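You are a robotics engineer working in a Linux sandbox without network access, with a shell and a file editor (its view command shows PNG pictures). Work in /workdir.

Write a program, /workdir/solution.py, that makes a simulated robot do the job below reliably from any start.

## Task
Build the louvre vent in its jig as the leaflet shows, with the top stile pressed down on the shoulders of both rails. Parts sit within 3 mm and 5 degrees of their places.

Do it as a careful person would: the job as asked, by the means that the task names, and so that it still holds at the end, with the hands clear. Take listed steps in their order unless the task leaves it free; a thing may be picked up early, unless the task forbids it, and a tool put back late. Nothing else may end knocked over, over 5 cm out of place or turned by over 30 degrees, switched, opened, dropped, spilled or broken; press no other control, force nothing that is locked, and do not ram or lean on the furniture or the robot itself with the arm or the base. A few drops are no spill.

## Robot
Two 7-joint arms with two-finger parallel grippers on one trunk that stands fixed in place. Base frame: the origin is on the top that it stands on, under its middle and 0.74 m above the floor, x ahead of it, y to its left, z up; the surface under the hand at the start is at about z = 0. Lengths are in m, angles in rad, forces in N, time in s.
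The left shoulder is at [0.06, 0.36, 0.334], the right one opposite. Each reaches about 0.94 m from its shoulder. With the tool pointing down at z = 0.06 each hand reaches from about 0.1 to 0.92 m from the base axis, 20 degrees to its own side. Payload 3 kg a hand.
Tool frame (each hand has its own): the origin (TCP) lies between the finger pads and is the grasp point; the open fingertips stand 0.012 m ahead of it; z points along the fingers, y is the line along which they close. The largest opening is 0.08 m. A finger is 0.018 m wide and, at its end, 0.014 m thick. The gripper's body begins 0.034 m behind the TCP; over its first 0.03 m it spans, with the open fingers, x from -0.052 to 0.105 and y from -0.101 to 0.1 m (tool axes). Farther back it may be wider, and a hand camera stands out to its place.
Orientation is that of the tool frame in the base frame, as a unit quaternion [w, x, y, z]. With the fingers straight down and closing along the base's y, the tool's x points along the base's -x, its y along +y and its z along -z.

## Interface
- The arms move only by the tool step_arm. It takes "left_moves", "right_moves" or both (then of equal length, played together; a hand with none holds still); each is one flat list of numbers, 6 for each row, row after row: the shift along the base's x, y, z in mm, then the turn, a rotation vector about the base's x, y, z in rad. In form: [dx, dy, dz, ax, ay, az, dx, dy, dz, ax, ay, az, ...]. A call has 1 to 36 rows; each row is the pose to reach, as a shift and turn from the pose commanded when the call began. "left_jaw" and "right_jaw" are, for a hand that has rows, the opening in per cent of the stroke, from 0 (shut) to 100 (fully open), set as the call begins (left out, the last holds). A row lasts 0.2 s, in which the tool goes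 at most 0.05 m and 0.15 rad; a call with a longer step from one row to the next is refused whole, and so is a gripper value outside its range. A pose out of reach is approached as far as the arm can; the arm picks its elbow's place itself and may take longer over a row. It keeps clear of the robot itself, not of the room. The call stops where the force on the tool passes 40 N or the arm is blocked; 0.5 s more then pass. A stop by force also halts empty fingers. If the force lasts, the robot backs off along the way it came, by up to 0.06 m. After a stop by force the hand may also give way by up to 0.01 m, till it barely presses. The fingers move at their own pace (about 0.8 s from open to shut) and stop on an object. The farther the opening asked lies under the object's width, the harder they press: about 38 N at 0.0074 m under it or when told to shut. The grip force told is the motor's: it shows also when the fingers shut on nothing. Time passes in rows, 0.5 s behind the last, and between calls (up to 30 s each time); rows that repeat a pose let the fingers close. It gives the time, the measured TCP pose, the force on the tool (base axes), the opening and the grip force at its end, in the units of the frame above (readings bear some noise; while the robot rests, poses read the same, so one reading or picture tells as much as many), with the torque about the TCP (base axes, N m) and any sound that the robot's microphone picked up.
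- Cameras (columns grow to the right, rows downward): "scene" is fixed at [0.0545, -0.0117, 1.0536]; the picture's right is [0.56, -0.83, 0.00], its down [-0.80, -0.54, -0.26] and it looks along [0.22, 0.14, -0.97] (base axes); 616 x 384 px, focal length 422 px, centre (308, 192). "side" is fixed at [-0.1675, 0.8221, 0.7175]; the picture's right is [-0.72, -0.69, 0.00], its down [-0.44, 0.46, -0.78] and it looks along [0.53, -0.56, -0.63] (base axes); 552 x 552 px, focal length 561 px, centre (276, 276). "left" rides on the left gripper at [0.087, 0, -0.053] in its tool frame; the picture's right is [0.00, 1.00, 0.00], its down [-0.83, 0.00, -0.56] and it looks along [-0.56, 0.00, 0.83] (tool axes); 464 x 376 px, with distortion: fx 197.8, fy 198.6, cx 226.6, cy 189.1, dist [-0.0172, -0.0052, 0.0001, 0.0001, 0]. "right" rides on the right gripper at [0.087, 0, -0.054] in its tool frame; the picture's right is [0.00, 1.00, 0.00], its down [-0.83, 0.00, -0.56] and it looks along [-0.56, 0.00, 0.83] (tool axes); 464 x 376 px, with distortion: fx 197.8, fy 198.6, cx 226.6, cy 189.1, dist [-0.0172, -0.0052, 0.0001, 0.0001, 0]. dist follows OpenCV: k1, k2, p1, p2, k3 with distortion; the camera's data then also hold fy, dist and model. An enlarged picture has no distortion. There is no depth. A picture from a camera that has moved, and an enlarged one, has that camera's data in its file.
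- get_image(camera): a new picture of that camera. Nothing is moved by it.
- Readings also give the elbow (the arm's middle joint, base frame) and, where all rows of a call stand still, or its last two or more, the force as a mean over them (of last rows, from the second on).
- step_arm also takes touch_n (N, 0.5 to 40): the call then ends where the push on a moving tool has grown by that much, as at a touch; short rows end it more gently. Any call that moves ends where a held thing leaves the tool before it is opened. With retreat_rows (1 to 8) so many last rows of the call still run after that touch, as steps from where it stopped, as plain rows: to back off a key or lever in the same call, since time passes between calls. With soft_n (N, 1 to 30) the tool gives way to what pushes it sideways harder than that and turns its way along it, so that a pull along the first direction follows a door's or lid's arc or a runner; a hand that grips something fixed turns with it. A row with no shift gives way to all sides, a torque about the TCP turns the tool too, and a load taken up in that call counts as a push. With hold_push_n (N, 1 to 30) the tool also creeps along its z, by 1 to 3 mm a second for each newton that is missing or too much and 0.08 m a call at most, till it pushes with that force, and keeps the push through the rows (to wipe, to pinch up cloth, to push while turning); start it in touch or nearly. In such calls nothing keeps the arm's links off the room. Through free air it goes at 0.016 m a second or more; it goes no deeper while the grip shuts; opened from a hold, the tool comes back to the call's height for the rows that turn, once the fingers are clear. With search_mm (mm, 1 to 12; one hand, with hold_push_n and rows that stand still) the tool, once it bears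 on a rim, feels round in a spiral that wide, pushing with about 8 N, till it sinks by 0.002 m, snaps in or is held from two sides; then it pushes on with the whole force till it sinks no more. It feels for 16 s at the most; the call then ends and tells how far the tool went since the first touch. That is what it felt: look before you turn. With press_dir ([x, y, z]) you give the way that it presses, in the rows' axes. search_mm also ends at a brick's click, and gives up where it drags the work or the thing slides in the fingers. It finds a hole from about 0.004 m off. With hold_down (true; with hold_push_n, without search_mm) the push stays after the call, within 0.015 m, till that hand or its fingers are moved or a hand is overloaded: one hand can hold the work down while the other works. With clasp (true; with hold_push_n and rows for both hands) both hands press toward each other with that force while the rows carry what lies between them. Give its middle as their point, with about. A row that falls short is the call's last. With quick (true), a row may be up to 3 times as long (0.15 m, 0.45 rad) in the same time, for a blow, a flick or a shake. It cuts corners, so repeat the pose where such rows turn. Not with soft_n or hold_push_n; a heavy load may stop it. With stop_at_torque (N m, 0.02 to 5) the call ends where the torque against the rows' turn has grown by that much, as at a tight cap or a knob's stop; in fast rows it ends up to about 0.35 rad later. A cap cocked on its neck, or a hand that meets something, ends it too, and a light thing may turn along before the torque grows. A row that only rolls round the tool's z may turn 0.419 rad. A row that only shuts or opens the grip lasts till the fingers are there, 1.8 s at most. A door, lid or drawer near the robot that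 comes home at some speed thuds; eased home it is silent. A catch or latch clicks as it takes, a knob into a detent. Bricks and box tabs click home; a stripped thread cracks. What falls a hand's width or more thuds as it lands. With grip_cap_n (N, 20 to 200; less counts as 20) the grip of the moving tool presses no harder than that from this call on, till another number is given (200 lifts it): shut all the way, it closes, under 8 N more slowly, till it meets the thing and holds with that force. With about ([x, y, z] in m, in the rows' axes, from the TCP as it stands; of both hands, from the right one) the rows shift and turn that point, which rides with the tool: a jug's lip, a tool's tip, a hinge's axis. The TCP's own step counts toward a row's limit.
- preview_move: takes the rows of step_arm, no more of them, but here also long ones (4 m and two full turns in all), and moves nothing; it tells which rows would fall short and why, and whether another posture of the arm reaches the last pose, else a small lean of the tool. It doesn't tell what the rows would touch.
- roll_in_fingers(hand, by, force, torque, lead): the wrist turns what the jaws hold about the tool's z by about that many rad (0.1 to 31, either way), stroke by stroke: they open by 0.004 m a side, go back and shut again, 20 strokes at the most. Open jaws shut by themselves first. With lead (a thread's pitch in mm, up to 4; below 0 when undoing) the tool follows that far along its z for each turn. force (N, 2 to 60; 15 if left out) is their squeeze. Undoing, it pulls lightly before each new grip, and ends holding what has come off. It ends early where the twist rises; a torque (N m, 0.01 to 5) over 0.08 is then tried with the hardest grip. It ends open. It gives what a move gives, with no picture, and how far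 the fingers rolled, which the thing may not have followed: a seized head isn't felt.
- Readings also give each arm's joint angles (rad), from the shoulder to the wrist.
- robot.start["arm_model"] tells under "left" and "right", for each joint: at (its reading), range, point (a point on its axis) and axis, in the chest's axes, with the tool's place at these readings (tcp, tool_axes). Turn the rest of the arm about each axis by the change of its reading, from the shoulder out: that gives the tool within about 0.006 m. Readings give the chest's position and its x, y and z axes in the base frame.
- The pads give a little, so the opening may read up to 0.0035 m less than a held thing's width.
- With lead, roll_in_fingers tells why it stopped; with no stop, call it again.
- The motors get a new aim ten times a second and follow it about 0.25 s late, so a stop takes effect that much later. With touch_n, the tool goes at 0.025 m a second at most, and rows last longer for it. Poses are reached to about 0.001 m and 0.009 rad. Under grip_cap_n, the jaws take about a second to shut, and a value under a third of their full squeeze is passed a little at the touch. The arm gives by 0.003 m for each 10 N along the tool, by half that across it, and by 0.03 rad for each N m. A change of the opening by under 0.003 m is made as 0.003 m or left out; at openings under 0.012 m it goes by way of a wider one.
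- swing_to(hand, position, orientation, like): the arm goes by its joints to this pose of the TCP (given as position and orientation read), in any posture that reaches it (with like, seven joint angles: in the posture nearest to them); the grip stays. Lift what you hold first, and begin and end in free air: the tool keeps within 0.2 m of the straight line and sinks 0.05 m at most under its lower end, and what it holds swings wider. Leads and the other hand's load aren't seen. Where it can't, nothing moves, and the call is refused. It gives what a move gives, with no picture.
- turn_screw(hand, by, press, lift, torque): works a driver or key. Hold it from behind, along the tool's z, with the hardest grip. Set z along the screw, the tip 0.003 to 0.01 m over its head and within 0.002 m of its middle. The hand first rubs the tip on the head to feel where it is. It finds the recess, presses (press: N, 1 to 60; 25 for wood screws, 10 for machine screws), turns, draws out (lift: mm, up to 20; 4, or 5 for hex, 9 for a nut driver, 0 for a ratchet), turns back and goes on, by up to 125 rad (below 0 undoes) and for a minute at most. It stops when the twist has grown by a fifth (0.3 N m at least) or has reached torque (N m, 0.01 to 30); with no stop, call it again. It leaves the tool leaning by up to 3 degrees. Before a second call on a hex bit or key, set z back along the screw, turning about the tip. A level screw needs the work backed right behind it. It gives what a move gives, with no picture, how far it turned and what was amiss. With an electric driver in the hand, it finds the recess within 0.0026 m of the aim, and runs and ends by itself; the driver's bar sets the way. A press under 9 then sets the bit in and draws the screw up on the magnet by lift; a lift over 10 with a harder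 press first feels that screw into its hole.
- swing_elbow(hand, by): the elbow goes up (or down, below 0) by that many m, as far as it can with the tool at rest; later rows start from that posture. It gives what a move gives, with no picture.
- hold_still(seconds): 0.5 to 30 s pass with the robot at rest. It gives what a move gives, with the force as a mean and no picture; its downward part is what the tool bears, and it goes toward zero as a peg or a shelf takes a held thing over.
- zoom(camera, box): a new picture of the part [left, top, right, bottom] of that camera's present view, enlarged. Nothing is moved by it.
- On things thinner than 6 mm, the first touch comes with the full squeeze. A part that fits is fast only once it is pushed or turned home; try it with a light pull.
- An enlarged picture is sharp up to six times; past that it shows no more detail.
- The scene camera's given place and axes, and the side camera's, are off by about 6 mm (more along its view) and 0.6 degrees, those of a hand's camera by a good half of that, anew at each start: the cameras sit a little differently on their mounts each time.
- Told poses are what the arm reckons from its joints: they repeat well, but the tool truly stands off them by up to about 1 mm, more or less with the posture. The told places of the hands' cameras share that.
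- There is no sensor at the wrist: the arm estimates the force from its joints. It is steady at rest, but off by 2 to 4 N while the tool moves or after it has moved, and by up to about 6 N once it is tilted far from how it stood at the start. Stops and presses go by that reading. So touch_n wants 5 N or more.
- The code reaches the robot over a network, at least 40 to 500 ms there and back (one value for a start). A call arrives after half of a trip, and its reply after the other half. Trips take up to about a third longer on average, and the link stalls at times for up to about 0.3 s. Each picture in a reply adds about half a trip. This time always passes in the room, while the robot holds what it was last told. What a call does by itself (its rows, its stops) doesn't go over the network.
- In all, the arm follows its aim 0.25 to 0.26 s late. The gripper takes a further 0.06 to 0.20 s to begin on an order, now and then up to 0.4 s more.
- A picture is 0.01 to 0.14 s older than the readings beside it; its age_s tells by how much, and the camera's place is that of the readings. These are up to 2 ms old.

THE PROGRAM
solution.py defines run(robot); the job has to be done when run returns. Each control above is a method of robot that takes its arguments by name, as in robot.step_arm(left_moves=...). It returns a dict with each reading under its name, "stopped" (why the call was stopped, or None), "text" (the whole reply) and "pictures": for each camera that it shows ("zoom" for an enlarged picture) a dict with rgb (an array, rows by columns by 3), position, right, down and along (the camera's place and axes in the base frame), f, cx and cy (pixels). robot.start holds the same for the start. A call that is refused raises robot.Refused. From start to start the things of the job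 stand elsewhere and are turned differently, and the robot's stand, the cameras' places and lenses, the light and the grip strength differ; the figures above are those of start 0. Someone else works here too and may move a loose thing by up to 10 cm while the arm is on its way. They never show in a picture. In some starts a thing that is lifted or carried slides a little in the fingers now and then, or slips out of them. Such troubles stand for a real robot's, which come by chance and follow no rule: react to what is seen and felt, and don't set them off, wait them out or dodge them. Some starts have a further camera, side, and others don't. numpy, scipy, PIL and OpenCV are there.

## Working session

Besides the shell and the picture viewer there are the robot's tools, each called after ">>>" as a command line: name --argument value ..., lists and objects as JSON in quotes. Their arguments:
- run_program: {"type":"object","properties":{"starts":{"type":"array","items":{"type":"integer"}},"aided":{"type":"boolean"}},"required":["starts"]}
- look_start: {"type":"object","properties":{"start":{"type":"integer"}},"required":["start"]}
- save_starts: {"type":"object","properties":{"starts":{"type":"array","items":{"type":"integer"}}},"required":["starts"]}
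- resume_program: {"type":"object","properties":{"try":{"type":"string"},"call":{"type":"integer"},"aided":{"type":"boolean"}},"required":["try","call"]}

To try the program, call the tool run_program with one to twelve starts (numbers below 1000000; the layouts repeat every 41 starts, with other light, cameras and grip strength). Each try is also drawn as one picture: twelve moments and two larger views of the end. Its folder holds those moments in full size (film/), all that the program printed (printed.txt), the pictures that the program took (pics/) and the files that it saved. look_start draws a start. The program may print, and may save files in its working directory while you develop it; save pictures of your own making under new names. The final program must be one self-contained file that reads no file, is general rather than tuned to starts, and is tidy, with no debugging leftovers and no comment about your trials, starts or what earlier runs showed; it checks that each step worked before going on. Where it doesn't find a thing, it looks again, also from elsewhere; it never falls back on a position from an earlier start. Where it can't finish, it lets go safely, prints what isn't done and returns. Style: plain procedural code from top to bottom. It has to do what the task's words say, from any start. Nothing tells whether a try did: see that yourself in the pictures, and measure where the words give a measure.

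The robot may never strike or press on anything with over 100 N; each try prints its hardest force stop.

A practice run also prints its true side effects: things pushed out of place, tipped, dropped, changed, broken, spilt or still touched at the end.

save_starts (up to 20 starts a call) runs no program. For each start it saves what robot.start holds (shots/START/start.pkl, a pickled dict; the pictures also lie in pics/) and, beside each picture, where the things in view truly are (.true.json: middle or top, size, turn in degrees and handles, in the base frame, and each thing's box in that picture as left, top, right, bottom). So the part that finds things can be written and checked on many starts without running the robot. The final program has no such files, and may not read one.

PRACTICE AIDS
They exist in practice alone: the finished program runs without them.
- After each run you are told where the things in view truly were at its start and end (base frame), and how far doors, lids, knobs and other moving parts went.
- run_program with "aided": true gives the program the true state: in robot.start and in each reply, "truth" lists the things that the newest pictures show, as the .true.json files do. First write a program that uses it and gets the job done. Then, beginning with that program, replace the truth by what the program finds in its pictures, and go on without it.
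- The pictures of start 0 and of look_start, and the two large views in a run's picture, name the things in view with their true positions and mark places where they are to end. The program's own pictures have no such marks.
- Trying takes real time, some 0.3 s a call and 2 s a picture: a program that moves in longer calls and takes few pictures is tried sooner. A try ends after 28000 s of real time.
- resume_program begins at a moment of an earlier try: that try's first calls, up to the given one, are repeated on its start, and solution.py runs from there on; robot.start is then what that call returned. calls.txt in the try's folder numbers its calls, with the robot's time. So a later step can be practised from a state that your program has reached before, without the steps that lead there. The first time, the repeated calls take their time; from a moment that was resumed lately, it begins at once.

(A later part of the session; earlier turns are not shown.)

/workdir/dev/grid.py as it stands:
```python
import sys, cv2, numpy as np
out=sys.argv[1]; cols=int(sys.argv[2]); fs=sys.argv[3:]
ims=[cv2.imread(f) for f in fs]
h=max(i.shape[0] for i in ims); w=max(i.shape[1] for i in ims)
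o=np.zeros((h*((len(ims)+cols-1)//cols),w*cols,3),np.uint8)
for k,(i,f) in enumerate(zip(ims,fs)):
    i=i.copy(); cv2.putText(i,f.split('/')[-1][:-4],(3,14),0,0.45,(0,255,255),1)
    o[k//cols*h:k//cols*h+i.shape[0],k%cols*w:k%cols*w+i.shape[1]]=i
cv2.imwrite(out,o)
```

View /workdir/view/g.png

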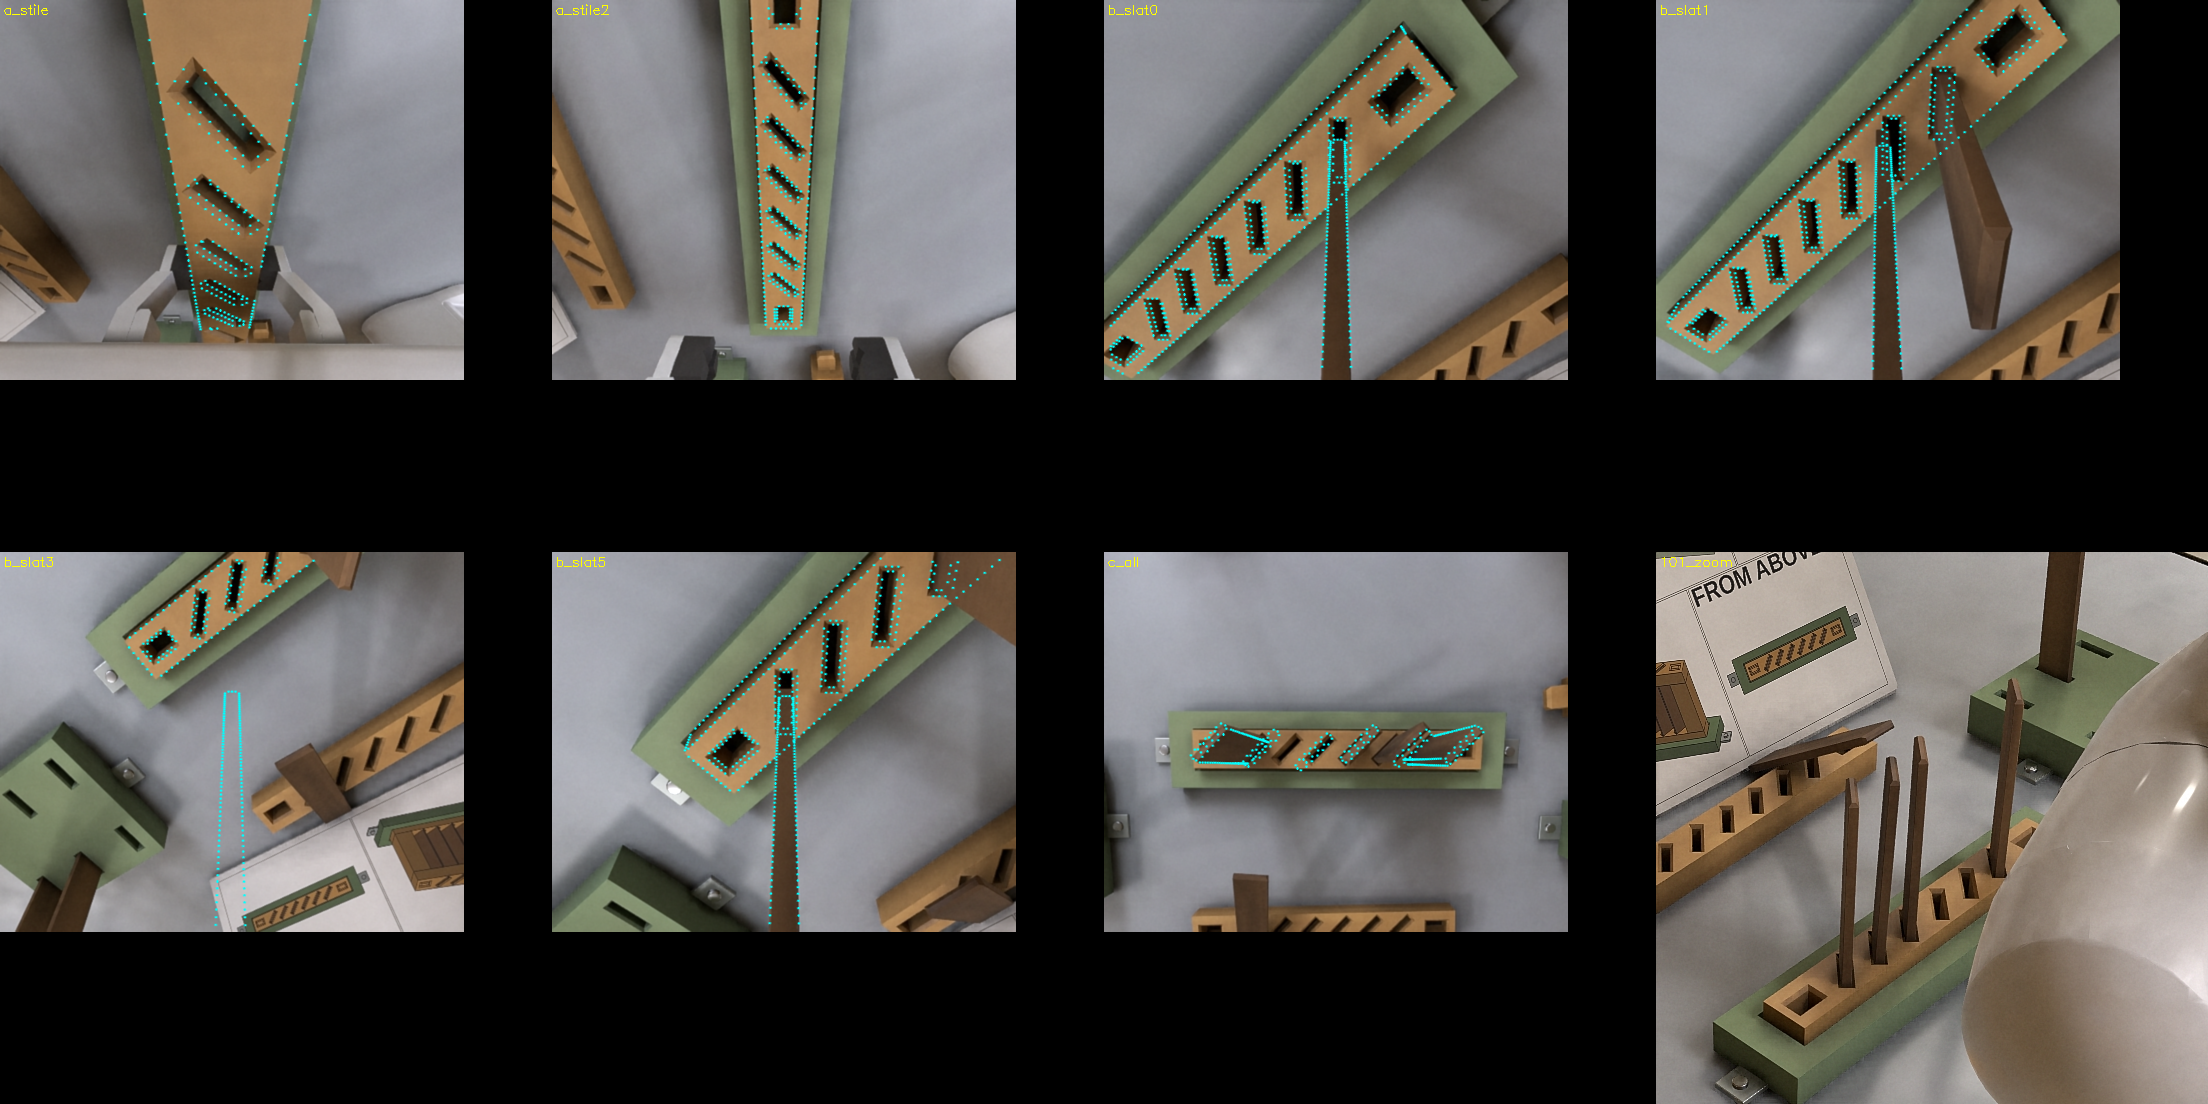

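```bash
cd /workdir; ls; ls dev runs; cat dev/p1_geom.py dev/p2_arm.py
```

```text
dev
pics
runs
shots
solution.py
start0
view
dev:
col.py
grid.py
measure.py
measure2.py
mont.py
p1_geom.py
p2_arm.py
p3_fit.py
summ.py
t_ik.py
x1.py
x2.py
x_common.py
x_models.py

runs:
003_start0
004_start0
005_start0
006_start0
007_start16
008_start0
009_start0
"""Builds the louvre vent in its jig: bottom stile, six slats, two rails, top stile."""
import itertools

import cv2
import numpy as np
from scipy.spatial.transform import Rotation

MM = 0.001
DEG = np.pi / 180
X, Y, Z = np.eye(3)


# ---------------------------------------------------------------- poses (4 x 4 matrices)

def pose(position=(0, 0, 0), axes=np.eye(3)):
    T = np.eye(4)
    T[:3, :3], T[:3, 3] = axes, position
    return T


def shift(x=0.0, y=0.0, z=0.0):
    return pose((x, y, z))


def turn(axis, angle):
    return pose(axes=Rotation.from_rotvec(np.asarray(axis, float) * angle).as_matrix())


def nudge(six):
    """The pose of a shift followed by a rotation vector."""
    return pose(six[:3], Rotation.from_rotvec(six[3:]).as_matrix())


def inv(T):
    return pose(-T[:3, :3].T @ T[:3, 3], T[:3, :3].T)


def apply(T, points):
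    return np.asarray(points, float) @ T[:3, :3].T + T[:3, 3]


def difference(A, B):
    """Shift and rotation vector, in base axes, that lead from pose A to pose B."""
    return np.r_[B[:3, 3] - A[:3, 3], Rotation.from_matrix(B[:3, :3] @ A[:3, :3].T).as_rotvec()]


def moved(T, six):
    """Pose T shifted, and turned about its own origin, in base axes."""
    return pose(T[:3, 3] + six[:3], Rotation.from_rotvec(six[3:]).as_matrix() @ T[:3, :3])


def raised(T, height):
    return shift(z=height) @ T


def unit(v):
    return v / np.linalg.norm(v, axis=-1, keepdims=True)


def heading(T):
    return np.arctan2(T[1, 0], T[0, 0])


def flat(x, y, z, yaw):
    return shift(x, y, z) @ turn(Z, yaw)


# ---------------------------------------------------------------- shapes of the kit

CORNERS = np.array([[1, 1], [-1, 1], [-1, -1], [1, -1]])
SIDES = np.array([[0, 1, 0], [-1, 0, 0], [0, -1, 0], [1, 0, 0]])


def ring(z, half_x, half_y):
    return np.c_[CORNERS * [half_x, half_y], np.full(4, z)]


def solid_edges(sections):
    """Edges (start, end, normals of both faces) of a stack of rectangles (z, half x, half y)."""
    rings = [ring(*section) for section in sections]
    faces = [[-Z] * 4]
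    for low, high in zip(rings, rings[1:]):
        faces.append([unit(np.cross(low[(k + 1) % 4] - low[k], high[k] - low[k])) for k in range(4)])
    faces.append([Z] * 4)
    edges = []
    for i, k in itertools.product(range(len(rings)), range(4)):
        edges.append([rings[i][k], rings[i][(k + 1) % 4], faces[i][k], faces[i + 1][k]])
        if i:
            edges.append([rings[i - 1][k], rings[i][k], faces[i][k - 1], faces[i][k]])
    return np.array(edges)


def hole_edges(mouth, half_x, half_y, chamfer=2 * MM, depth=2 * MM):
    """Rim and throat of a chamfered hole that opens along the z of the pose 'mouth'."""
    rim, throat = ring(0, half_x + chamfer, half_y + chamfer), ring(-depth, half_x, half_y)
    edges = []
    for k in range(4):
        slope = unit(Z * chamfer - SIDES[k] * depth)
        edges.append([rim[k], rim[(k + 1) % 4], Z, slope])
        edges.append([throat[k], throat[(k + 1) % 4], slope, -SIDES[k]])
    edges = np.array(edges) @ mouth[:3, :3].T
    edges[:, :2] += mouth[:3, 3]
    return edges


def shape(colour, solids, holes=()):
    """A model of convex solids with holes (mouth, half x, half y) in the first of them."""
    groups = [solid_edges(sections) for sections in solids] + [hole_edges(*hole) for hole in holes]
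    owners = list(range(len(solids))) + [0] * len(holes)
    counts = [len(group) for group in groups]
    boxes = []
    for sections in solids:
        z, half_x, half_y = np.array(sections, float).T
        boxes.append((shift(z=(z[0] + z[-1]) / 2), np.array([half_x.max(), half_y.max(), (z[-1] - z[0]) / 2])))
    return dict(colour=colour, edges=np.concatenate(groups), owner=np.repeat(owners, counts), boxes=boxes,
                hollow=np.repeat(np.arange(len(groups)) >= len(solids), counts))


def boxes_of(model, T):
    return [(T @ centre, half) for centre, half in model["boxes"]]


# ---------------------------------------------------------------- the arms' kinematics

def joint_motion(arm, k, reading):
    """How joint k moves what lies beyond it, from the model's own posture."""
    angle, twist = (reading - arm["at"][k])[..., None, None], arm["twists"][k]
    return np.eye(4) + np.sin(angle) * twist + (1 - np.cos(angle)) * (twist @ twist)


def link_motions(arm, joints):
    """How the base and the seven links have moved: an array of (postures, 8, 4, 4)."""
    motions = [np.broadcast_to(np.eye(4), (len(joints), 4, 4))]
    for k in range(7):
        motions.append(motions[-1] @ joint_motion(arm, k, joints[:, k]))
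    return np.stack(motions, 1)


def tool_at(arm, joints):
    return link_motions(arm, np.array([joints]))[0, 7] @ arm["tool"]


def dot(a, b):
    return np.sum(a * b, axis=-1)


def angle_about(axis, a, b):
    """The turn about the axis that brings vector a toward vector b."""
    return np.arctan2(dot(axis, np.cross(a, b)), dot(a, b) - dot(axis, a) * dot(axis, b))


def angle_for_product(axis, a, b, product, sign):
    """The turn of vector a about the axis after which its scalar product with b has this value."""
    fixed = dot(axis, a) * dot(axis, b)
    cosine = (product - fixed) / np.hypot(dot(a, b) - fixed, dot(axis, np.cross(a, b)))
    return angle_about(axis, a, b) + sign * np.arccos(np.where(np.abs(cosine) <= 1, cosine, np.nan))


def postures(arm, goals, samples=64):
    """All joint solutions (goals, postures, 7) for evenly spread angles of the last joint; NaN where there is none."""
    axes, (low, high) = arm["axes"], arm["range"].T
    shoulder, elbow, wrist = arm["points"][[0, 3, 4]]
    last, wrist_side, shoulder_side = np.array(
        list(itertools.product(np.linspace(low[6] + 0.1, high[6] - 0.1, samples), (1, -1), (1, -1)))).T

    def reading(k, change):
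        return (arm["at"][k] + change - low[k]) % (2 * np.pi) + low[k]

    def turned(k, value):
        return joint_motion(arm, k, value)[..., :3, :3]

    def times(matrix, vector):
        return (matrix @ vector[..., None])[..., 0]

    link6 = (np.asarray(goals) @ inv(arm["tool"]))[:, None] @ joint_motion(arm, 6, 2 * arm["at"][6] - last)
    span = link6[..., :3, :3] @ wrist + link6[..., :3, 3] - shoulder
    forearm, upper = wrist - elbow, shoulder - elbow
    q4 = reading(3, angle_for_product(axes[3], forearm, upper, (forearm @ forearm + upper @ upper - dot(span, span)) / 2, -1))
    span4 = forearm - times(turned(3, q4).swapaxes(-1, -2), upper)
    span6 = times(link6[..., :3, :3].swapaxes(-1, -2), span)
    q6 = reading(5, angle_for_product(axes[5], span6, axes[4], span4 @ axes[4], wrist_side))
    q5 = reading(4, angle_about(axes[4], times(turned(5, q6), span6), span4))
    link3 = link6[..., :3, :3] @ (turned(3, q4) @ turned(4, q5) @ turned(5, q6)).swapaxes(-1, -2)
    q2 = reading(1, angle_for_product(axes[1], axes[2], axes[0], link3 @ axes[2] @ axes[0], shoulder_side))
    q1 = reading(0, angle_about(axes[0], turned(1, q2) @ axes[2], link3 @ axes[2]))
    q3 = reading(2, angle_about(axes[2], axes[1], (turned(0, q1) @ turned(1, q2)).swapaxes(-1, -2) @ link3 @ axes[1]))
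    joints = np.stack([q1, q2, q3, q4, q5, q6, np.broadcast_to(last, q1.shape)], -1)
    return np.where(np.all(joints <= high, -1, keepdims=True), joints, np.nan)


def read_arm(start, hand):
    model, chest = start["arm_model"][hand], np.array(start["chest position"])
    axes, points = unit(np.array(model["axis"])), np.array(model["point"]) + chest
    twists = np.zeros((7, 4, 4))
    twists[:, :3, :3] = np.cross(np.eye(3), axes[:, None])
    twists[:, :3, 3] = np.cross(points, axes)
    tool = pose(model["tcp"] + chest, Rotation.from_matrix(np.array(model["tool_axes"]).T).as_matrix())
    return dict(at=np.array(model["at"]), range=np.array(model["range"]), axes=axes, points=points, twists=twists, tool=tool)
```

```bash
cd /workdir; cat dev/p3_fit.py dev/x_common.py dev/x_models.py dev/x2.py
```

```text
# ---------------------------------------------------------------- fitting models to pictures

TINTS = dict(wood=(0.28, -0.45), slat=(0.31, -0.39), green=(-0.11, -0.27))


def project(view, points):
    local = apply(inv(view["pose"]), points)
    depth = np.maximum(local[..., 2:], 0.01)
    return view["centre"] + view["f"] * local[..., :2] / depth, local[..., 2]


def in_frame(view, pixels, border=0):
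    height, width = view["rgb"].shape[:2]
    return np.all((pixels >= border) & (pixels <= np.array([width, height]) - 1 - border), axis=-1)


def sample(image, pixels):
    pixels = pixels.astype(np.float32)
    return cv2.remap(image, pixels[..., 0], pixels[..., 1], cv2.INTER_LINEAR, borderMode=cv2.BORDER_REPLICATE)


def likeness(rgb, colour):
    """How well white-balanced pixels (1 is the table's brightness) match a colour, from 0 to 1."""
    rgb = rgb + 0.02
    red, blue = np.log(rgb[..., 0] / rgb[..., 1]), np.log(rgb[..., 2] / rgb[..., 1])
    tint = np.array(TINTS[colour])
    along = (red * tint[0] + blue * tint[1]) / (tint @ tint)
    across = (red * tint[1] - blue * tint[0]) / np.hypot(*tint)
    score = np.clip((along - 0.3) / 0.3, 0, 1) * np.clip((0.22 - np.abs(across)) / 0.1, 0, 1)
    if colour == "slat":
        score = score * np.clip((1.05 - rgb[..., 1]) / 0.3, 0, 1)
    return score


def hidden(points, eye, boxes):
    """Which points have a box between them and the eye."""
    result = np.zeros(len(points), bool)
    for centre, half in boxes:
        start = apply(inv(centre), points)
        way = apply(inv(centre), eye) - start + 1e-12
        one, other = (-half - start) / way, (half - start) / way
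        near, far = np.minimum(one, other).max(1), np.maximum(one, other).min(1)
        result |= (near < far) & (far > 0.004) & (near < 1)
    return result


def visible_samples(model, T, view, covers):
    """Points on the model's edges that the view shows, with their edges' numbers."""
    edges, eye = model["edges"], view["pose"][:3, 3]
    local_eye = apply(inv(T), eye)
    spacing = max(7 * np.linalg.norm(local_eye) / view["f"], 1.0 * MM)
    counts = np.ceil(np.linalg.norm(edges[:, 1] - edges[:, 0], axis=1) / spacing - 0.5).astype(int)
    index = np.repeat(np.arange(len(edges)), counts)
    share = np.concatenate([np.arange(1, n + 1) / (n + 1) for n in counts])
    points = edges[index, 0] + share[:, None] * (edges[index, 1] - edges[index, 0])
    facing = np.einsum("nkj,nj->nk", edges[index, 2:], unit(local_eye - points))
    keep = np.where(model["hollow"][index], facing[:, 0], facing.max(1)) > 0.12
    keep &= ~(model["hollow"][index] & (unit(local_eye - points)[:, 2] * np.sign(points[:, 2]) < 0.3))
    pixels, depth = project(view, apply(T, points))
    keep &= in_frame(view, pixels, 5) & (depth > 0.02)
    for k, box in enumerate(model["boxes"]):
        keep &= ~(hidden(points, local_eye, [box]) & (model["owner"][index] != k))
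    keep &= ~hidden(apply(T, points), eye, list(covers) + view["covers"])
    return points[keep], index[keep], facing[keep]


def edge_candidates(model, T, view, covers, spread):
    """Searches across each visible edge. 'spread' holds the pose's possible errors as columns."""
    points, index, facing = visible_samples(model, T, view, covers)
    if len(points) > 500:
        chosen = np.linspace(0, len(points) - 1, 500).astype(int)
        points, index, facing = points[chosen], index[chosen], facing[chosen]
    if len(points) < 4:
        return None
    edges, rows = model["edges"][index], np.arange(len(points))
    pixels, depth = project(view, apply(T, points))
    tangent = unit(project(view, apply(T, points + 0.01 * (edges[:, 1] - edges[:, 0])))[0] - pixels)
    front, back = edges[rows, 2 + facing.argmax(1)], edges[rows, 3 - facing.argmax(1)]
    inward = unit(front * np.sum(front * back, 1, keepdims=True) - back)
    normal = tangent[:, ::-1] * [1, -1]
    normal *= np.where(np.sum((project(view, apply(T, points + MM * inward))[0] - pixels) * normal, 1) > 0, -1, 1)[:, None]
    outline = (facing.min(1) < 0) & ~model["hollow"][index]

    gradient = np.c_[normal, -np.sum(normal * (pixels - view["centre"]), 1) / view["f"]] * (view["f"] / depth)[:, None]
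    gradient = gradient @ view["pose"][:3, :3].T
    jacobian = np.c_[gradient, np.cross(points @ T[:3, :3].T, gradient)]
    reach = int(np.clip(3 * np.linalg.norm(jacobian @ spread, axis=1).max() + 3, 4, 90))

    steps = np.arange(-reach - 4, reach + 5)
    line = pixels[:, None] + steps[None, :, None] * normal[:, None]
    profile = np.mean([sample(view["rgb"], line + k * tangent[:, None]) for k in (-2, -1, 0, 1, 2)], 0)
    contrast = np.linalg.norm(profile[:, 2:] - profile[:, :-2], axis=2) / (profile[:, 1:-1].mean(2) + 0.15)
    before, middle, after = contrast[:, 2:-4], contrast[:, 3:-3], contrast[:, 4:-2]
    match = likeness(profile, model["colour"])
    inside, outside = np.maximum(match[:, 2:-6], match[:, 1:-7]), match[:, 7:-1]
    weight = middle ** 2 / (middle ** 2 + 0.08 ** 2) * inside * np.where(outline[:, None], 1 - 0.55 * outside, 0.6)
    weight *= (middle > before) & (middle >= after) & in_frame(view, line[:, 4:-4], 2)
    offset = steps[4:-4] + 0.5 * (before - after) / np.minimum(before - 2 * middle + after, -1e-6)
    best = np.argsort(-weight, axis=1)[:, :6]
    return dict(points=points, pixels=pixels, normal=normal, outline=outline, jacobian=jacobian, index=index,
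                offset=np.take_along_axis(offset, best, 1), weight=np.take_along_axis(weight, best, 1))


def nearest_edges(found, predicted, width):
    """For each guess and sample: the offset of the likeliest candidate, and its weight."""
    weight = found["weight"] * np.exp(-0.5 * ((found["offset"] - predicted[..., None]) / width) ** 2)
    best = weight.argmax(-1)[..., None]
    offset = np.take_along_axis(np.broadcast_to(found["offset"], weight.shape), best, -1)
    return offset[..., 0], np.take_along_axis(weight, best, -1)[..., 0]


def uncertainty(shift_mm, turn_deg, axes=np.eye(3), lever=(0, 0, 0)):
    """Possible errors of a pose along 'axes', as columns. It turns about the point 'lever' from its origin."""
    spread = np.zeros((6, 6))
    spread[:3, :3] = axes * np.multiply(shift_mm, MM)
    spread[3:, 3:] = axes * np.multiply(turn_deg, DEG)
    spread[:3, 3:] = np.cross(lever, spread[3:, 3:].T).T
    return spread


def fit(model, T, views, spread, covers=()):
    """Lays the model's edges on those of the views. Gives the pose and the share of its outline found."""
    random = np.random.default_rng(0)
    state, quality, rest = np.zeros(6), 0.0, spread
    for guesses in (48, 12, 1):
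        parts = [edge_candidates(model, moved(T, spread @ state), view, covers, rest) for view in views]
        parts = [part for part in parts if part]
        if not parts:
            return T, 0.0
        found = {key: np.concatenate([part[key] for part in parts]) for key in parts[0]}
        jacobian = found["jacobian"] @ spread
        scatter = np.linalg.norm(rest) / np.linalg.norm(spread)
        trials = random.normal(size=(guesses, 6)) * scatter * 1.2
        trials[0] = 0
        widest = np.clip(np.median(np.linalg.norm(jacobian, axis=1)) * scatter * 0.6, 1.5, 14)
        for width in np.r_[np.geomspace(widest, 1.0, 10), 1.0, 1.0]:
            offset, weight = nearest_edges(found, trials @ jacobian.T, width)
            weighted = (weight * 0.3 / width ** 2)[..., None] * jacobian
            trials = np.linalg.solve(weighted.transpose(0, 2, 1) @ jacobian + np.eye(6),
                                     (np.einsum("gnj,gn->gj", weighted, offset) - state)[..., None])[..., 0]
        weight = nearest_edges(found, trials @ jacobian.T, 1.2)[1]
        best = np.argmax(weight.sum(1) - 1.5 * np.sum((trials + state) ** 2, 1))
        counted = found["outline"] if found["outline"].sum() >= 12 else np.ones(len(jacobian), bool)
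        state, quality, rest = state + trials[best], np.mean(weight[best, counted] > 0.15), rest * 0.2
    return moved(T, spread @ state), quality

import time, pickle
S={}
def told(h):
    r=S['r']; q=r[h+'_orientation']
    return pose(r[h+'_position'], Rotation.from_quat([q[1],q[2],q[3],q[0]]).as_matrix())
def down(x,y,z,yaw=0,tilt=0):
    return flat(x,y,z,yaw*DEG)@turn(Y,tilt*DEG)@pose(axes=np.diag([-1.,1,-1]))
def begin(robot):
    S['r']=robot.start; S['robot']=robot
    for h in ('left','right'): S[h]=told(h)
def move(h,T,step=0.04,tail=0,label='',**kw):
    Ts=T if isinstance(T,list) else [T]; rows=[]; A=S[h]
    for T in Ts:
        d=difference(A,T); n=int(max(1,np.ceil(np.linalg.norm(d[:3])/step),np.ceil(np.linalg.norm(d[3:])/0.13)))
        rows+=[moved(A,d*i/n) for i in range(1,n+1)]; A=T
    rows+=[T]*tail
    flatrows=[float(x) for R in rows for x in difference(S[h],R)*[1000,1000,1000,1,1,1]]
    r=S['robot'].step_arm(**{h+'_moves':flatrows},**kw); S['r']=r
    S[h]=told(h) if (r['stopped'] or 'hold_push_n' in kw) else T
    e=difference(T,told(h))
    if label is not None: print(label,h,'err',np.round(e*1000,1),r['stopped'],r['clock'],r[h+'_force'],r[h+'_finger_gap'],r[h+'_grasp_force'],[l for l in r['text'].split('\n') if not l.startswith(('left_','right_','chest','clock','left joints','right joints'))] or '')
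    return e
MOUNT=pose((0.087,0,-0.0535),Rotation.from_matrix(np.array([[0,1,0],[-0.827,0,-0.562],[-0.562,0,0.827]]).T).as_matrix())
def shot(h,pt,z):
    c=apply(inv(told(h)@MOUNT),pt)
    u=226.6+197.8*c[0]/c[2]; v=189.1+198.6*c[1]/c[2]
    u=float(np.clip(u,232/z,464-232/z)); v=float(np.clip(v,188/z,376-188/z))
    return S['robot'].zoom(camera=h,box=[u-232/z,v-188/z,u+232/z,v+188/z])['pictures']['zoom']
def cshot(cam,pt,z):
    c=S['robot'].start['pictures'][cam]; p=np.array(pt)-c['position']; H,W=c['rgb'].shape[:2]
    u=c['cx']+c['f']*(p@c['right'])/(p@c['along']); v=c['cy']+c['f']*(p@c['down'])/(p@c['along'])
    u=float(np.clip(u,W/2/z,W-W/2/z)); v=float(np.clip(v,H/2/z,H-H/2/z))
    return S['robot'].zoom(camera=cam,box=[u-W/2/z,v-H/2/z,u+W/2/z,v+H/2/z])
def swing(h,T,q=None):
    qq=Rotation.from_matrix(T[:3,:3]).as_quat(); t=S['r']['clock']
    kw={} if q is None else dict(like=[float(x) for x in q])
    try: r=S['robot'].swing_to(hand=h,position=[float(x) for x in T[:3,3]],orientation=[float(qq[i]) for i in (3,0,1,2)],**kw)
    except S['robot'].Refused as e:
        print('refused',e); return
    S['r']=r; S[h]=T
    print('swing',h,np.round(difference(T,told(h))*1000,1),r['stopped'],round(r['clock']-t,1),r[h+'_joint angles'],None if q is None else np.round(r[h+'_joint angles']-q,3),[l for l in r['text'].split('\n') if not l.startswith(('left_','right_','chest','clock','left joints','right joints'))] or '')

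SLOTS=[flat((k-2.5)*0.03,0,0.012,45*DEG) for k in range(6)]
MORT=[shift(s*0.112,0,0.012) for s in (-1,1)]
STILE=shape('wood',[[(-0.012,0.13,0.017),(0.012,0.13,0.017)]],[(m,0.0141,0.0031) for m in SLOTS]+[(m,0.0101,0.0061) for m in MORT])
JIG=shape('green',[[(0,0.155,0.035),(0.0235,0.155,0.035)]],[(shift(z=0.0235),0.1305,0.0175)])
_t=[(0.055,0.01,0.006),(0.0758,0.01,0.006),(0.079,0.0077,0.0037)]
RAIL=shape('wood',[[(-0.055,0.018,0.017),(0.055,0.018,0.017)],_t,[(-a,b,c) for a,b,c in _t[::-1]]])
_t=[(0.0765,0.014,0.003),(0.079,0.0123,0.00125)]
SLAT=shape('slat',[[(-a,b,c) for a,b,c in _t[::-1]]+_t])
CAL=dict(left=nudge(np.array([3.99,3.63,-0.21,-3.57,-5.45,-3.86])*MM),right=nudge(np.array([1.44,-0.4,-2.99,5.04,-0.26,-7.49])*MM))
def view(h,pt,z):
    p=shot(h,pt,z); R=Rotation.from_matrix(np.array([p['right'],p['down'],p['along']]).T).as_matrix()
    T=told(h); g=S['r'][h+'_finger_gap']/2
    cov=[(T@shift(0,s*(g+0.0105),-0.013),np.array([0.0105,0.011,0.027])) for s in (-1,1)]+[(T@shift(0,0,-0.067),np.array([0.022,0.105,0.034]))]
    return dict(pose=pose(p['position'],R)@CAL[h],f=p['f'],centre=np.array([p['cx'],p['cy']])-0.5,rgb=cv2.GaussianBlur((p['rgb']/np.array([112,110,106.])).astype(np.float32),(0,0),0.6),covers=cov)
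def draw(v,items,name):
    im=np.clip(v['rgb'][:,:,::-1]*125,0,255).astype(np.uint8).copy()
    for m,T in items:
        p,_,_=visible_samples(m,T,v,[])
        for u in project(v,apply(T,p))[0]: cv2.circle(im,tuple(np.round(u*16).astype(int)),10,(255,255,0),-1,cv2.LINE_AA,4)
    cv2.imwrite(name+'.png',im)
def jaw(h,mm,rows=4,**kw): return move(h,S[h],tail=rows,label='jaw',**{h+'_jaw':float(mm/0.8)},**kw)
def run(robot):
    begin(robot); h='right'
    move('left',down(0.35,0.6,0.36,20),label=None)
    move(h,[down(0.45,-0.1,0.3,0),down(0.434,0.1265,0.3,81.44),down(0.434,0.1265,0.08,81.44)],right_jaw=62)
    move(h,down(0.434,0.1265,0.02,81.44),step=0.02)
    jaw(h,0)
    O=flat(0.4341,0.1265,0.012,81.44*DEG); G=inv(told(h))@O
    J=flat(0.335,0.15,0.018,90*DEG)
    move(h,[raised(S[h],0.06),raised(J,0.035)@inv(G)])
    v=view(h,apply(told(h),[0,0,0.076]),1); O2,q=fit(STILE,told(h)@G,[v],uncertainty([2,2,2],[1,1,1])); print(q,np.round(difference(told(h)@G,O2)*1000,1)); draw(v,[(STILE,O2)],'a_stile')
    G=inv(told(h))@O2
    move(h,raised(J,0.022)@inv(G))
    move(h,raised(J,-0.005)@inv(G),step=0.003,touch_n=10,label='seat')
    print('stile at',(told(h)@G)[:3,3])
    jaw(h,50)
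    move(h,raised(S[h],0.12))
    v=view(h,J[:3,3],1.5); B,q=fit(STILE,J,[v],uncertainty([2,2,3],[.2,.2,1]),boxes_of(JIG,flat(0.335,0.15,0,90*DEG))); print(q,B[:3,3],heading(B)/DEG); draw(v,[(STILE,B)],'a_stile2')
    move(h,raised(S[h],0.18))
    cov=boxes_of(JIG,flat(0.335,0.15,0,90*DEG))
    for k,(x,y) in enumerate([(0.368,-0.0945),(0.368,-0.1465),(0.368,-0.206),(0.4525,-0.1012),(0.4523,-0.1465),(0.4522,-0.1992)]):
        move(h,[down(x,y,0.33,0),down(x,y,0.19,0)],right_jaw=25,label=None)
        move(h,down(x,y,0.153,0),step=0.02,label=None)
        jaw(h,0)
        G=shift(0,0,0.068)@turn(Y,np.pi)
        P=B@SLOTS[5-k]@shift(0,0,0.055); P=P@turn(Z,np.pi) if P[0,0]<0 else P
        move(h,[raised(S[h],0.04)],step=0.01,label='lift')
        move(h,[raised(S[h],0.14),raised(P,0.175)@inv(G),raised(P,0.04)@inv(G)],label=None)
        v=view(h,apply(told(h),[0,0,0.12]),2.5); O2,q=fit(SLAT,told(h)@G,[v],uncertainty([1,1,1],[.5,1.5,.5],told(h)[:3,:3],told(h)[:3,3]-(told(h)@G)[:3,3])); G=inv(told(h))@O2
        B2,q2=fit(STILE,B,[v],uncertainty([1,1,.3],[.1,.1,.3]),cov+boxes_of(SLAT,O2)); print('slat',round(q,2),np.round(apply(G,[0,0,-0.079])*1000,1),np.round(G[:3,2],3),'stile',round(q2,2),np.round(difference(B,B2)*1000,1)); draw(v,[(STILE,B2),(SLAT,O2)],f'b_slat{k}')
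        P=moved(P,np.r_[difference(B,B2)[:2],0,0,0,0])
        move(h,raised(P,0.027)@inv(G),label='above')
        move(h,raised(P,-0.004)@inv(G),step=0.003,touch_n=6,label='seat')
        print('slat z',(told(h)@G)[:3,3]-P[:3,3])
        jaw(h,13)
        move(h,raised(S[h],0.04),step=0.02,label=None); move(h,raised(S[h],0.13),label=None)
        cov+=boxes_of(SLAT,P)
    move(h,down(0.40,0.15,0.34,0,25)); v=view(h,[0.335,0.15,0.16],2.2)
    res=[]
    for k in range(6):
        P=B@SLOTS[k]@shift(0,0,0.055); O2,q=fit(SLAT,P,[v],uncertainty([.3,.3,.3],[1.5,1,.5],P[:3,:3],[0,0,-0.067])); res.append((SLAT,O2)); print(k,round(q,2),np.round(apply(inv(P)@O2,[0,0,0.079])*1000,1))
    draw(v,res,'c_all'); cshot('side',[0.335,0.15,0.1],3)
```

```bash
cd /workdir; python3 dev/grid.py view/g.png 2 start0/pics/000_scene.png start0/pics/000_side.png start0/pics/000_left.png start0/pics/000_right.png; cat runs/009_start0/printed.txt | cut -c1-260; ls runs/009_start0 runs/009_start0/film; cat dev/summ.py
```

```text
 right err [ 0.1  1.   0.1 -1.7 -4.1 -0.7] None 7.1 [0.0, 0.1, 0.1] 0.05 0.0 
 right err [-0.3  1.1 -0.2 -1.7 -4.1 -0.7] None 8.4 [-0.6, -0.8, 0.3] 0.05 0.0 
jaw right err [ 0.   0.4 -0.2 -0.2 -2.8 -0.7] None 10.6 [-0.4, 0.5, -0.1] 0.034 37.8 
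 right err [-0.1  0.   0.5 -1.6 -1.4 -2.2] None 12.3 [0.1, -1.7, 0.4] 0.034 38.2 
0.9861111111111112 [-0.8 -1.1  0.2 -0.7  1.5  0.6]
 right err [-0.2  0.1  1.1 -2.3  2.9 -1.6] None 13.6 [-0.9, 0.4, 1.5] 0.0285 0.0 
seat right err [ 0.3  0.  28.  -2.3  2.9 -1.6] stopped in row 1 (right hand): the held thing left the tool; the commanded pose is now the measured one 14.4 [-1.6, 0.3, 0.8] 0.0 29.0 ['stopped in row 1 (right hand): the held thing left the tool; the commanded p
stile at [0.33525541 0.1500051  0.04101771]
jaw right err [-0.1  0.1  0.   0.   0.   0. ] None 16.5 [-1.7, 0.2, 0.7] 0.0496 0.1 
 right err [-1.3 -0.3  0.   1.4 -1.4  0. ] None 17.8 [0.4, -0.5, 1.1] 0.0496 0.0 
1.0 [0.33564619 0.14904576 0.02472534] 89.92382206855115
 right err [-1.  -0.2  0.1  1.4 -1.4  0. ] None 19.9 [-0.4, -0.9, -0.2] 0.0496 0.2 
jaw right err [-0.8 -0.3 -0.3 -4.   2.   2. ] None 27.2 [-0.3, -3.2, 0.1] 0.0059 37.9 
lift right err [-0.8  0.1  0.2  4.   0.   2. ] None 28.9 [0.0, 0.0, -0.2] 0.0059 38.4 
slat 1.0 [ -0.4   0.3 147.1] [-0.002 -0.001 -1.   ] stile 1.0 [-0.5  1.7  0.1 -0.1 -0.1 -0.1]
above right err [-0.4  0.4 -0.7 -0.6 -1.9  2.5] None 34.3 [0.1, -1.1, 0.4] 0.0059 38.0 
seat right err [-0.2  0.4  3.  -0.6 -1.9  2.5] stopped in row 11 (right hand): the force on the tool changed by as much as was asked; the commanded pose now lies on the row's line, as far along as the tool got 37.5 [-0.8, -0.7, 1.5] 0.0059 37.9 ["stopped in ro
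slat z [-2.19470863e-05  3.73441734e-04 -1.00576019e-03]
jaw right err [0. 0. 0. 0. 0. 0.] None 39.4 [-0.9, -0.6, 0.9] 0.0129 0.0 
jaw right err [-0.1 -0.5  0.2 -6.   4.   0. ] None 49.1 [0.0, -2.3, 1.2] 0.0059 38.0 
lift right err [-0.9 -0.2 -0.5 -2.   4.   0. ] None 50.8 [-0.9, -1.5, -1.2] 0.0052 37.9 
slat 0.98 [ -3.   -2.5 147. ] [ 0.016  0.018 -1.   ] stile 1.0 [-0.4  2.2 -0.   0.1 -0.  -0.3]
above right err [-0.4 -0.6 -0.  -6.7  1.1 -4.2] None 56.4 [0.0, -1.5, 1.2] 0.0052 37.9 
seat right err [-0.3  0.4 17.3  1.1  4.4 -2.3] stopped in row 7 (right hand): the force on the tool changed by as much as was asked; the commanded pose now lies on the row's line, as far along as the tool got 58.6 [-1.8, -0.4, 0.7] 0.0052 38.3 ["stopped in row
slat z [-0.0005719   0.00051762  0.01325444]
jaw right err [ 0.  -0.1 -0.1 -1.8  0.8  0. ] None 60.5 [-1.8, -0.4, 0.0] 0.0129 0.1 
jaw right err [-0.1 -0.5 -0.2  8.  -4.   0. ] None 70.3 [-0.6, 2.4, 1.6] 0.0059 37.9 
lift right err [-0.4 -0.7 -0.3 -2.  -2.   2. ] None 72.0 [0.1, -1.0, -0.9] 0.0059 38.0 
slat 1.0 [1.000e+00 1.000e-01 1.471e+02] [-0.011 -0.001 -1.   ] stile 1.0 [-0.9  2.  -0.  -0.1 -0.  -0.1]
above right err [ 0.  -1.1 -0.6 -0.6 -0.5  0.9] None 77.6 [-1.2, -0.8, 0.4] 0.0059 38.6 
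seat right err [-0.4 -0.2  3.1  0.5 -3.1  0.9] stopped in row 11 (right hand): the force on the tool changed by as much as was asked; the commanded pose now lies on the row's line, as far along as the tool got 80.7 [0.6, -0.5, 1.0] 0.0059 37.6 ["stopped in row
slat z [-0.00016748 -0.00018696 -0.00085115]
jaw right err [ 0.5 -0.8  0.1  0.   0.   0. ] None 82.7 [0.5, -0.2, 1.2] 0.0129 0.0 
jaw right err [ 0.5 -0.4  0.3  6.   0.   0. ] None 91.8 [-0.8, -0.1, 0.9] 0.0059 38.4 
lift right err [ 0.3 -0.3  0.   0.   0.   0. ] None 93.5 [-0.6, -0.5, -0.4] 0.0059 38.1 
slat 0.0 [ -0.   0. 147.] [ 0.  0. -1.] stile 1.0 [-0.5  1.7 -0.   0.  -0.  -1.8]
above right err [ 0.1  0.3  0.1 -1.4  0.7  0.8] None 98.0 [-0.6, -1.2, 0.4] 0.0 29.5 
seat right err [-0.7 -0.  -0.9  0.4 -0.1  0.8] None 100.9 [-1.0, -0.7, 0.7] 0.0 29.5 
slat z [-6.58746612e-04 -9.79657717e-06 -4.93188505e-03]
jaw right err [-0.6 -0.1 -0.5  0.4 -0.1  0.8] None 102.8 [-1.3, -1.1, 1.3] 0.0129 0.1 
jaw right err [ 0.1 -0.5  0.2 -4.  -2.   2. ] None 111.8 [0.0, -2.2, 1.3] 0.0059 37.6 
lift right err [-0.4  0.2 -0.7  2.  -2.   2. ] stopped in row 5 (right hand): the held thing left the tool; the commanded pose is now the measured one 113.4 [-0.3, -0.4, -0.1] 0.0 29.7 ['stopped in row 5 (right hand): the held thing left the tool; the commande
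slat 0.34 [  0.   -0.5 147. ] [-0.     0.004 -1.   ] stile 1.0 [-0.5  2.  -0.   0.  -0.  -0.9]
above right err [-0.2 -0.  -0.  -3.   1.1  0.7] None 118.6 [-0.8, -1.7, 0.4] 0.0 29.9 
seat right err [-0.4 -0.  -0.5 -3.   1.1  0.7] None 121.5 [-0.1, -0.9, 1.0] 0.0 29.4 
slat z [-0.00051214 -0.00023261 -0.00451147]
jaw right err [-0.4 -0.1 -0.5 -1.2  0.3  0.8] None 123.4 [-0.1, -0.9, 1.0] 0.0129 0.1 
jaw right err [ 0.  -0.6 -0.1 -6.   0.   0. ] None 132.8 [-0.6, -1.3, 1.1] 0.0059 38.5 
lift right err [-0.3  0.   0.  -2.   0.   0. ] None 134.5 [-0.2, 0.0, -0.1] 0.0059 38.2 
slat 0.95 [ -2.1   0.4 147. ] [ 0.012 -0.003 -1.   ] stile 1.0 [-0.5  2.1  0.  -0.1 -0.  -1.1]
above right err [ 0.4  0.   0.2 -0.7  0.4  1. ] None 139.7 [-0.1, 0.6, 0.8] 0.0059 38.1 
seat right err [-0.1 -0.1  3.2 -3.3 -0.7  2.8] stopped in row 11 (right hand): the force on the tool changed by as much as was asked; the commanded pose now lies on the row's line, as far along as the tool got 142.9 [0.2, 0.0, 0.4] 0.0059 38.1 ["stopped in row
slat z [-9.77067181e-06 -2.98565629e-04 -7.59508963e-04]
jaw right err [ 0.   0.   0.  -0.  -0.  -1.8] None 144.8 [0.1, 0.4, -0.3] 0.0129 0.1 
 right err [-0.5  0.3  0.6  0.  -0.7  0. ] None 149.9 [-1.5, -3.2, -1.5] 0.0129 0.0 
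0 0.95 [ 1.7  2.  79. ]
1 0.71 [ 0.  -1.4 79. ]
2 0.54 [-0.4 -3.8 79. ]
3 0.79 [ 0.9  1.7 79. ]
4 0.71 [ 0.5 -1.2 79. ]
5 0.98 [ 2.2 -0.5 79. ]
runs/009_start0:
a_stile.png
a_stile2.png
b_slat0.png
b_slat1.png
b_slat2.png
b_slat3.png
b_slat4.png
b_slat5.png
c_all.png
calls.txt
film
film.png
pics
printed.txt
solution.py

runs/009_start0/film:
00_0s.png
01_12s.png
02_24s.png
03_39s.png
04_55s.png
05_67s.png
06_83s.png
07_96s.png
08_109s.png
09_125s.png
10_143s.png
11_151s.png
import pickle, json, glob, numpy as np
for s in range(40):
    st=pickle.load(open(f'shots/{s}/start.pkl','rb'))
    th={}
    for f in glob.glob(f'shots/{s}/pics/*.true.json'):
        for t in json.load(open(f))['things']:
            th[(t['name'],tuple(t['centre']))]=t
    print('==',s,list(st['pictures'].keys()),st['left_position'],st['right_position'],st['chest position'], np.round(st['pictures']['scene']['position'],2), st['pictures']['scene']['rgb'].shape, st['pictures']['left']['rgb'].shape, st['pictures']['left']['f'])
    for k,t in sorted(th.items()):
        if t['name']=='louvre slat': continue
        print('   ',t['name'],t['centre'],t['size'],t['yaw'],t['tilt'])
    sl=[t for k,t in sorted(th.items()) if t['name']=='louvre slat']
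    print('    slats',len(sl),[(t['centre'][0],t['centre'][1],t['yaw']) for t in sl], sl[0]['size'] if sl else None)
```

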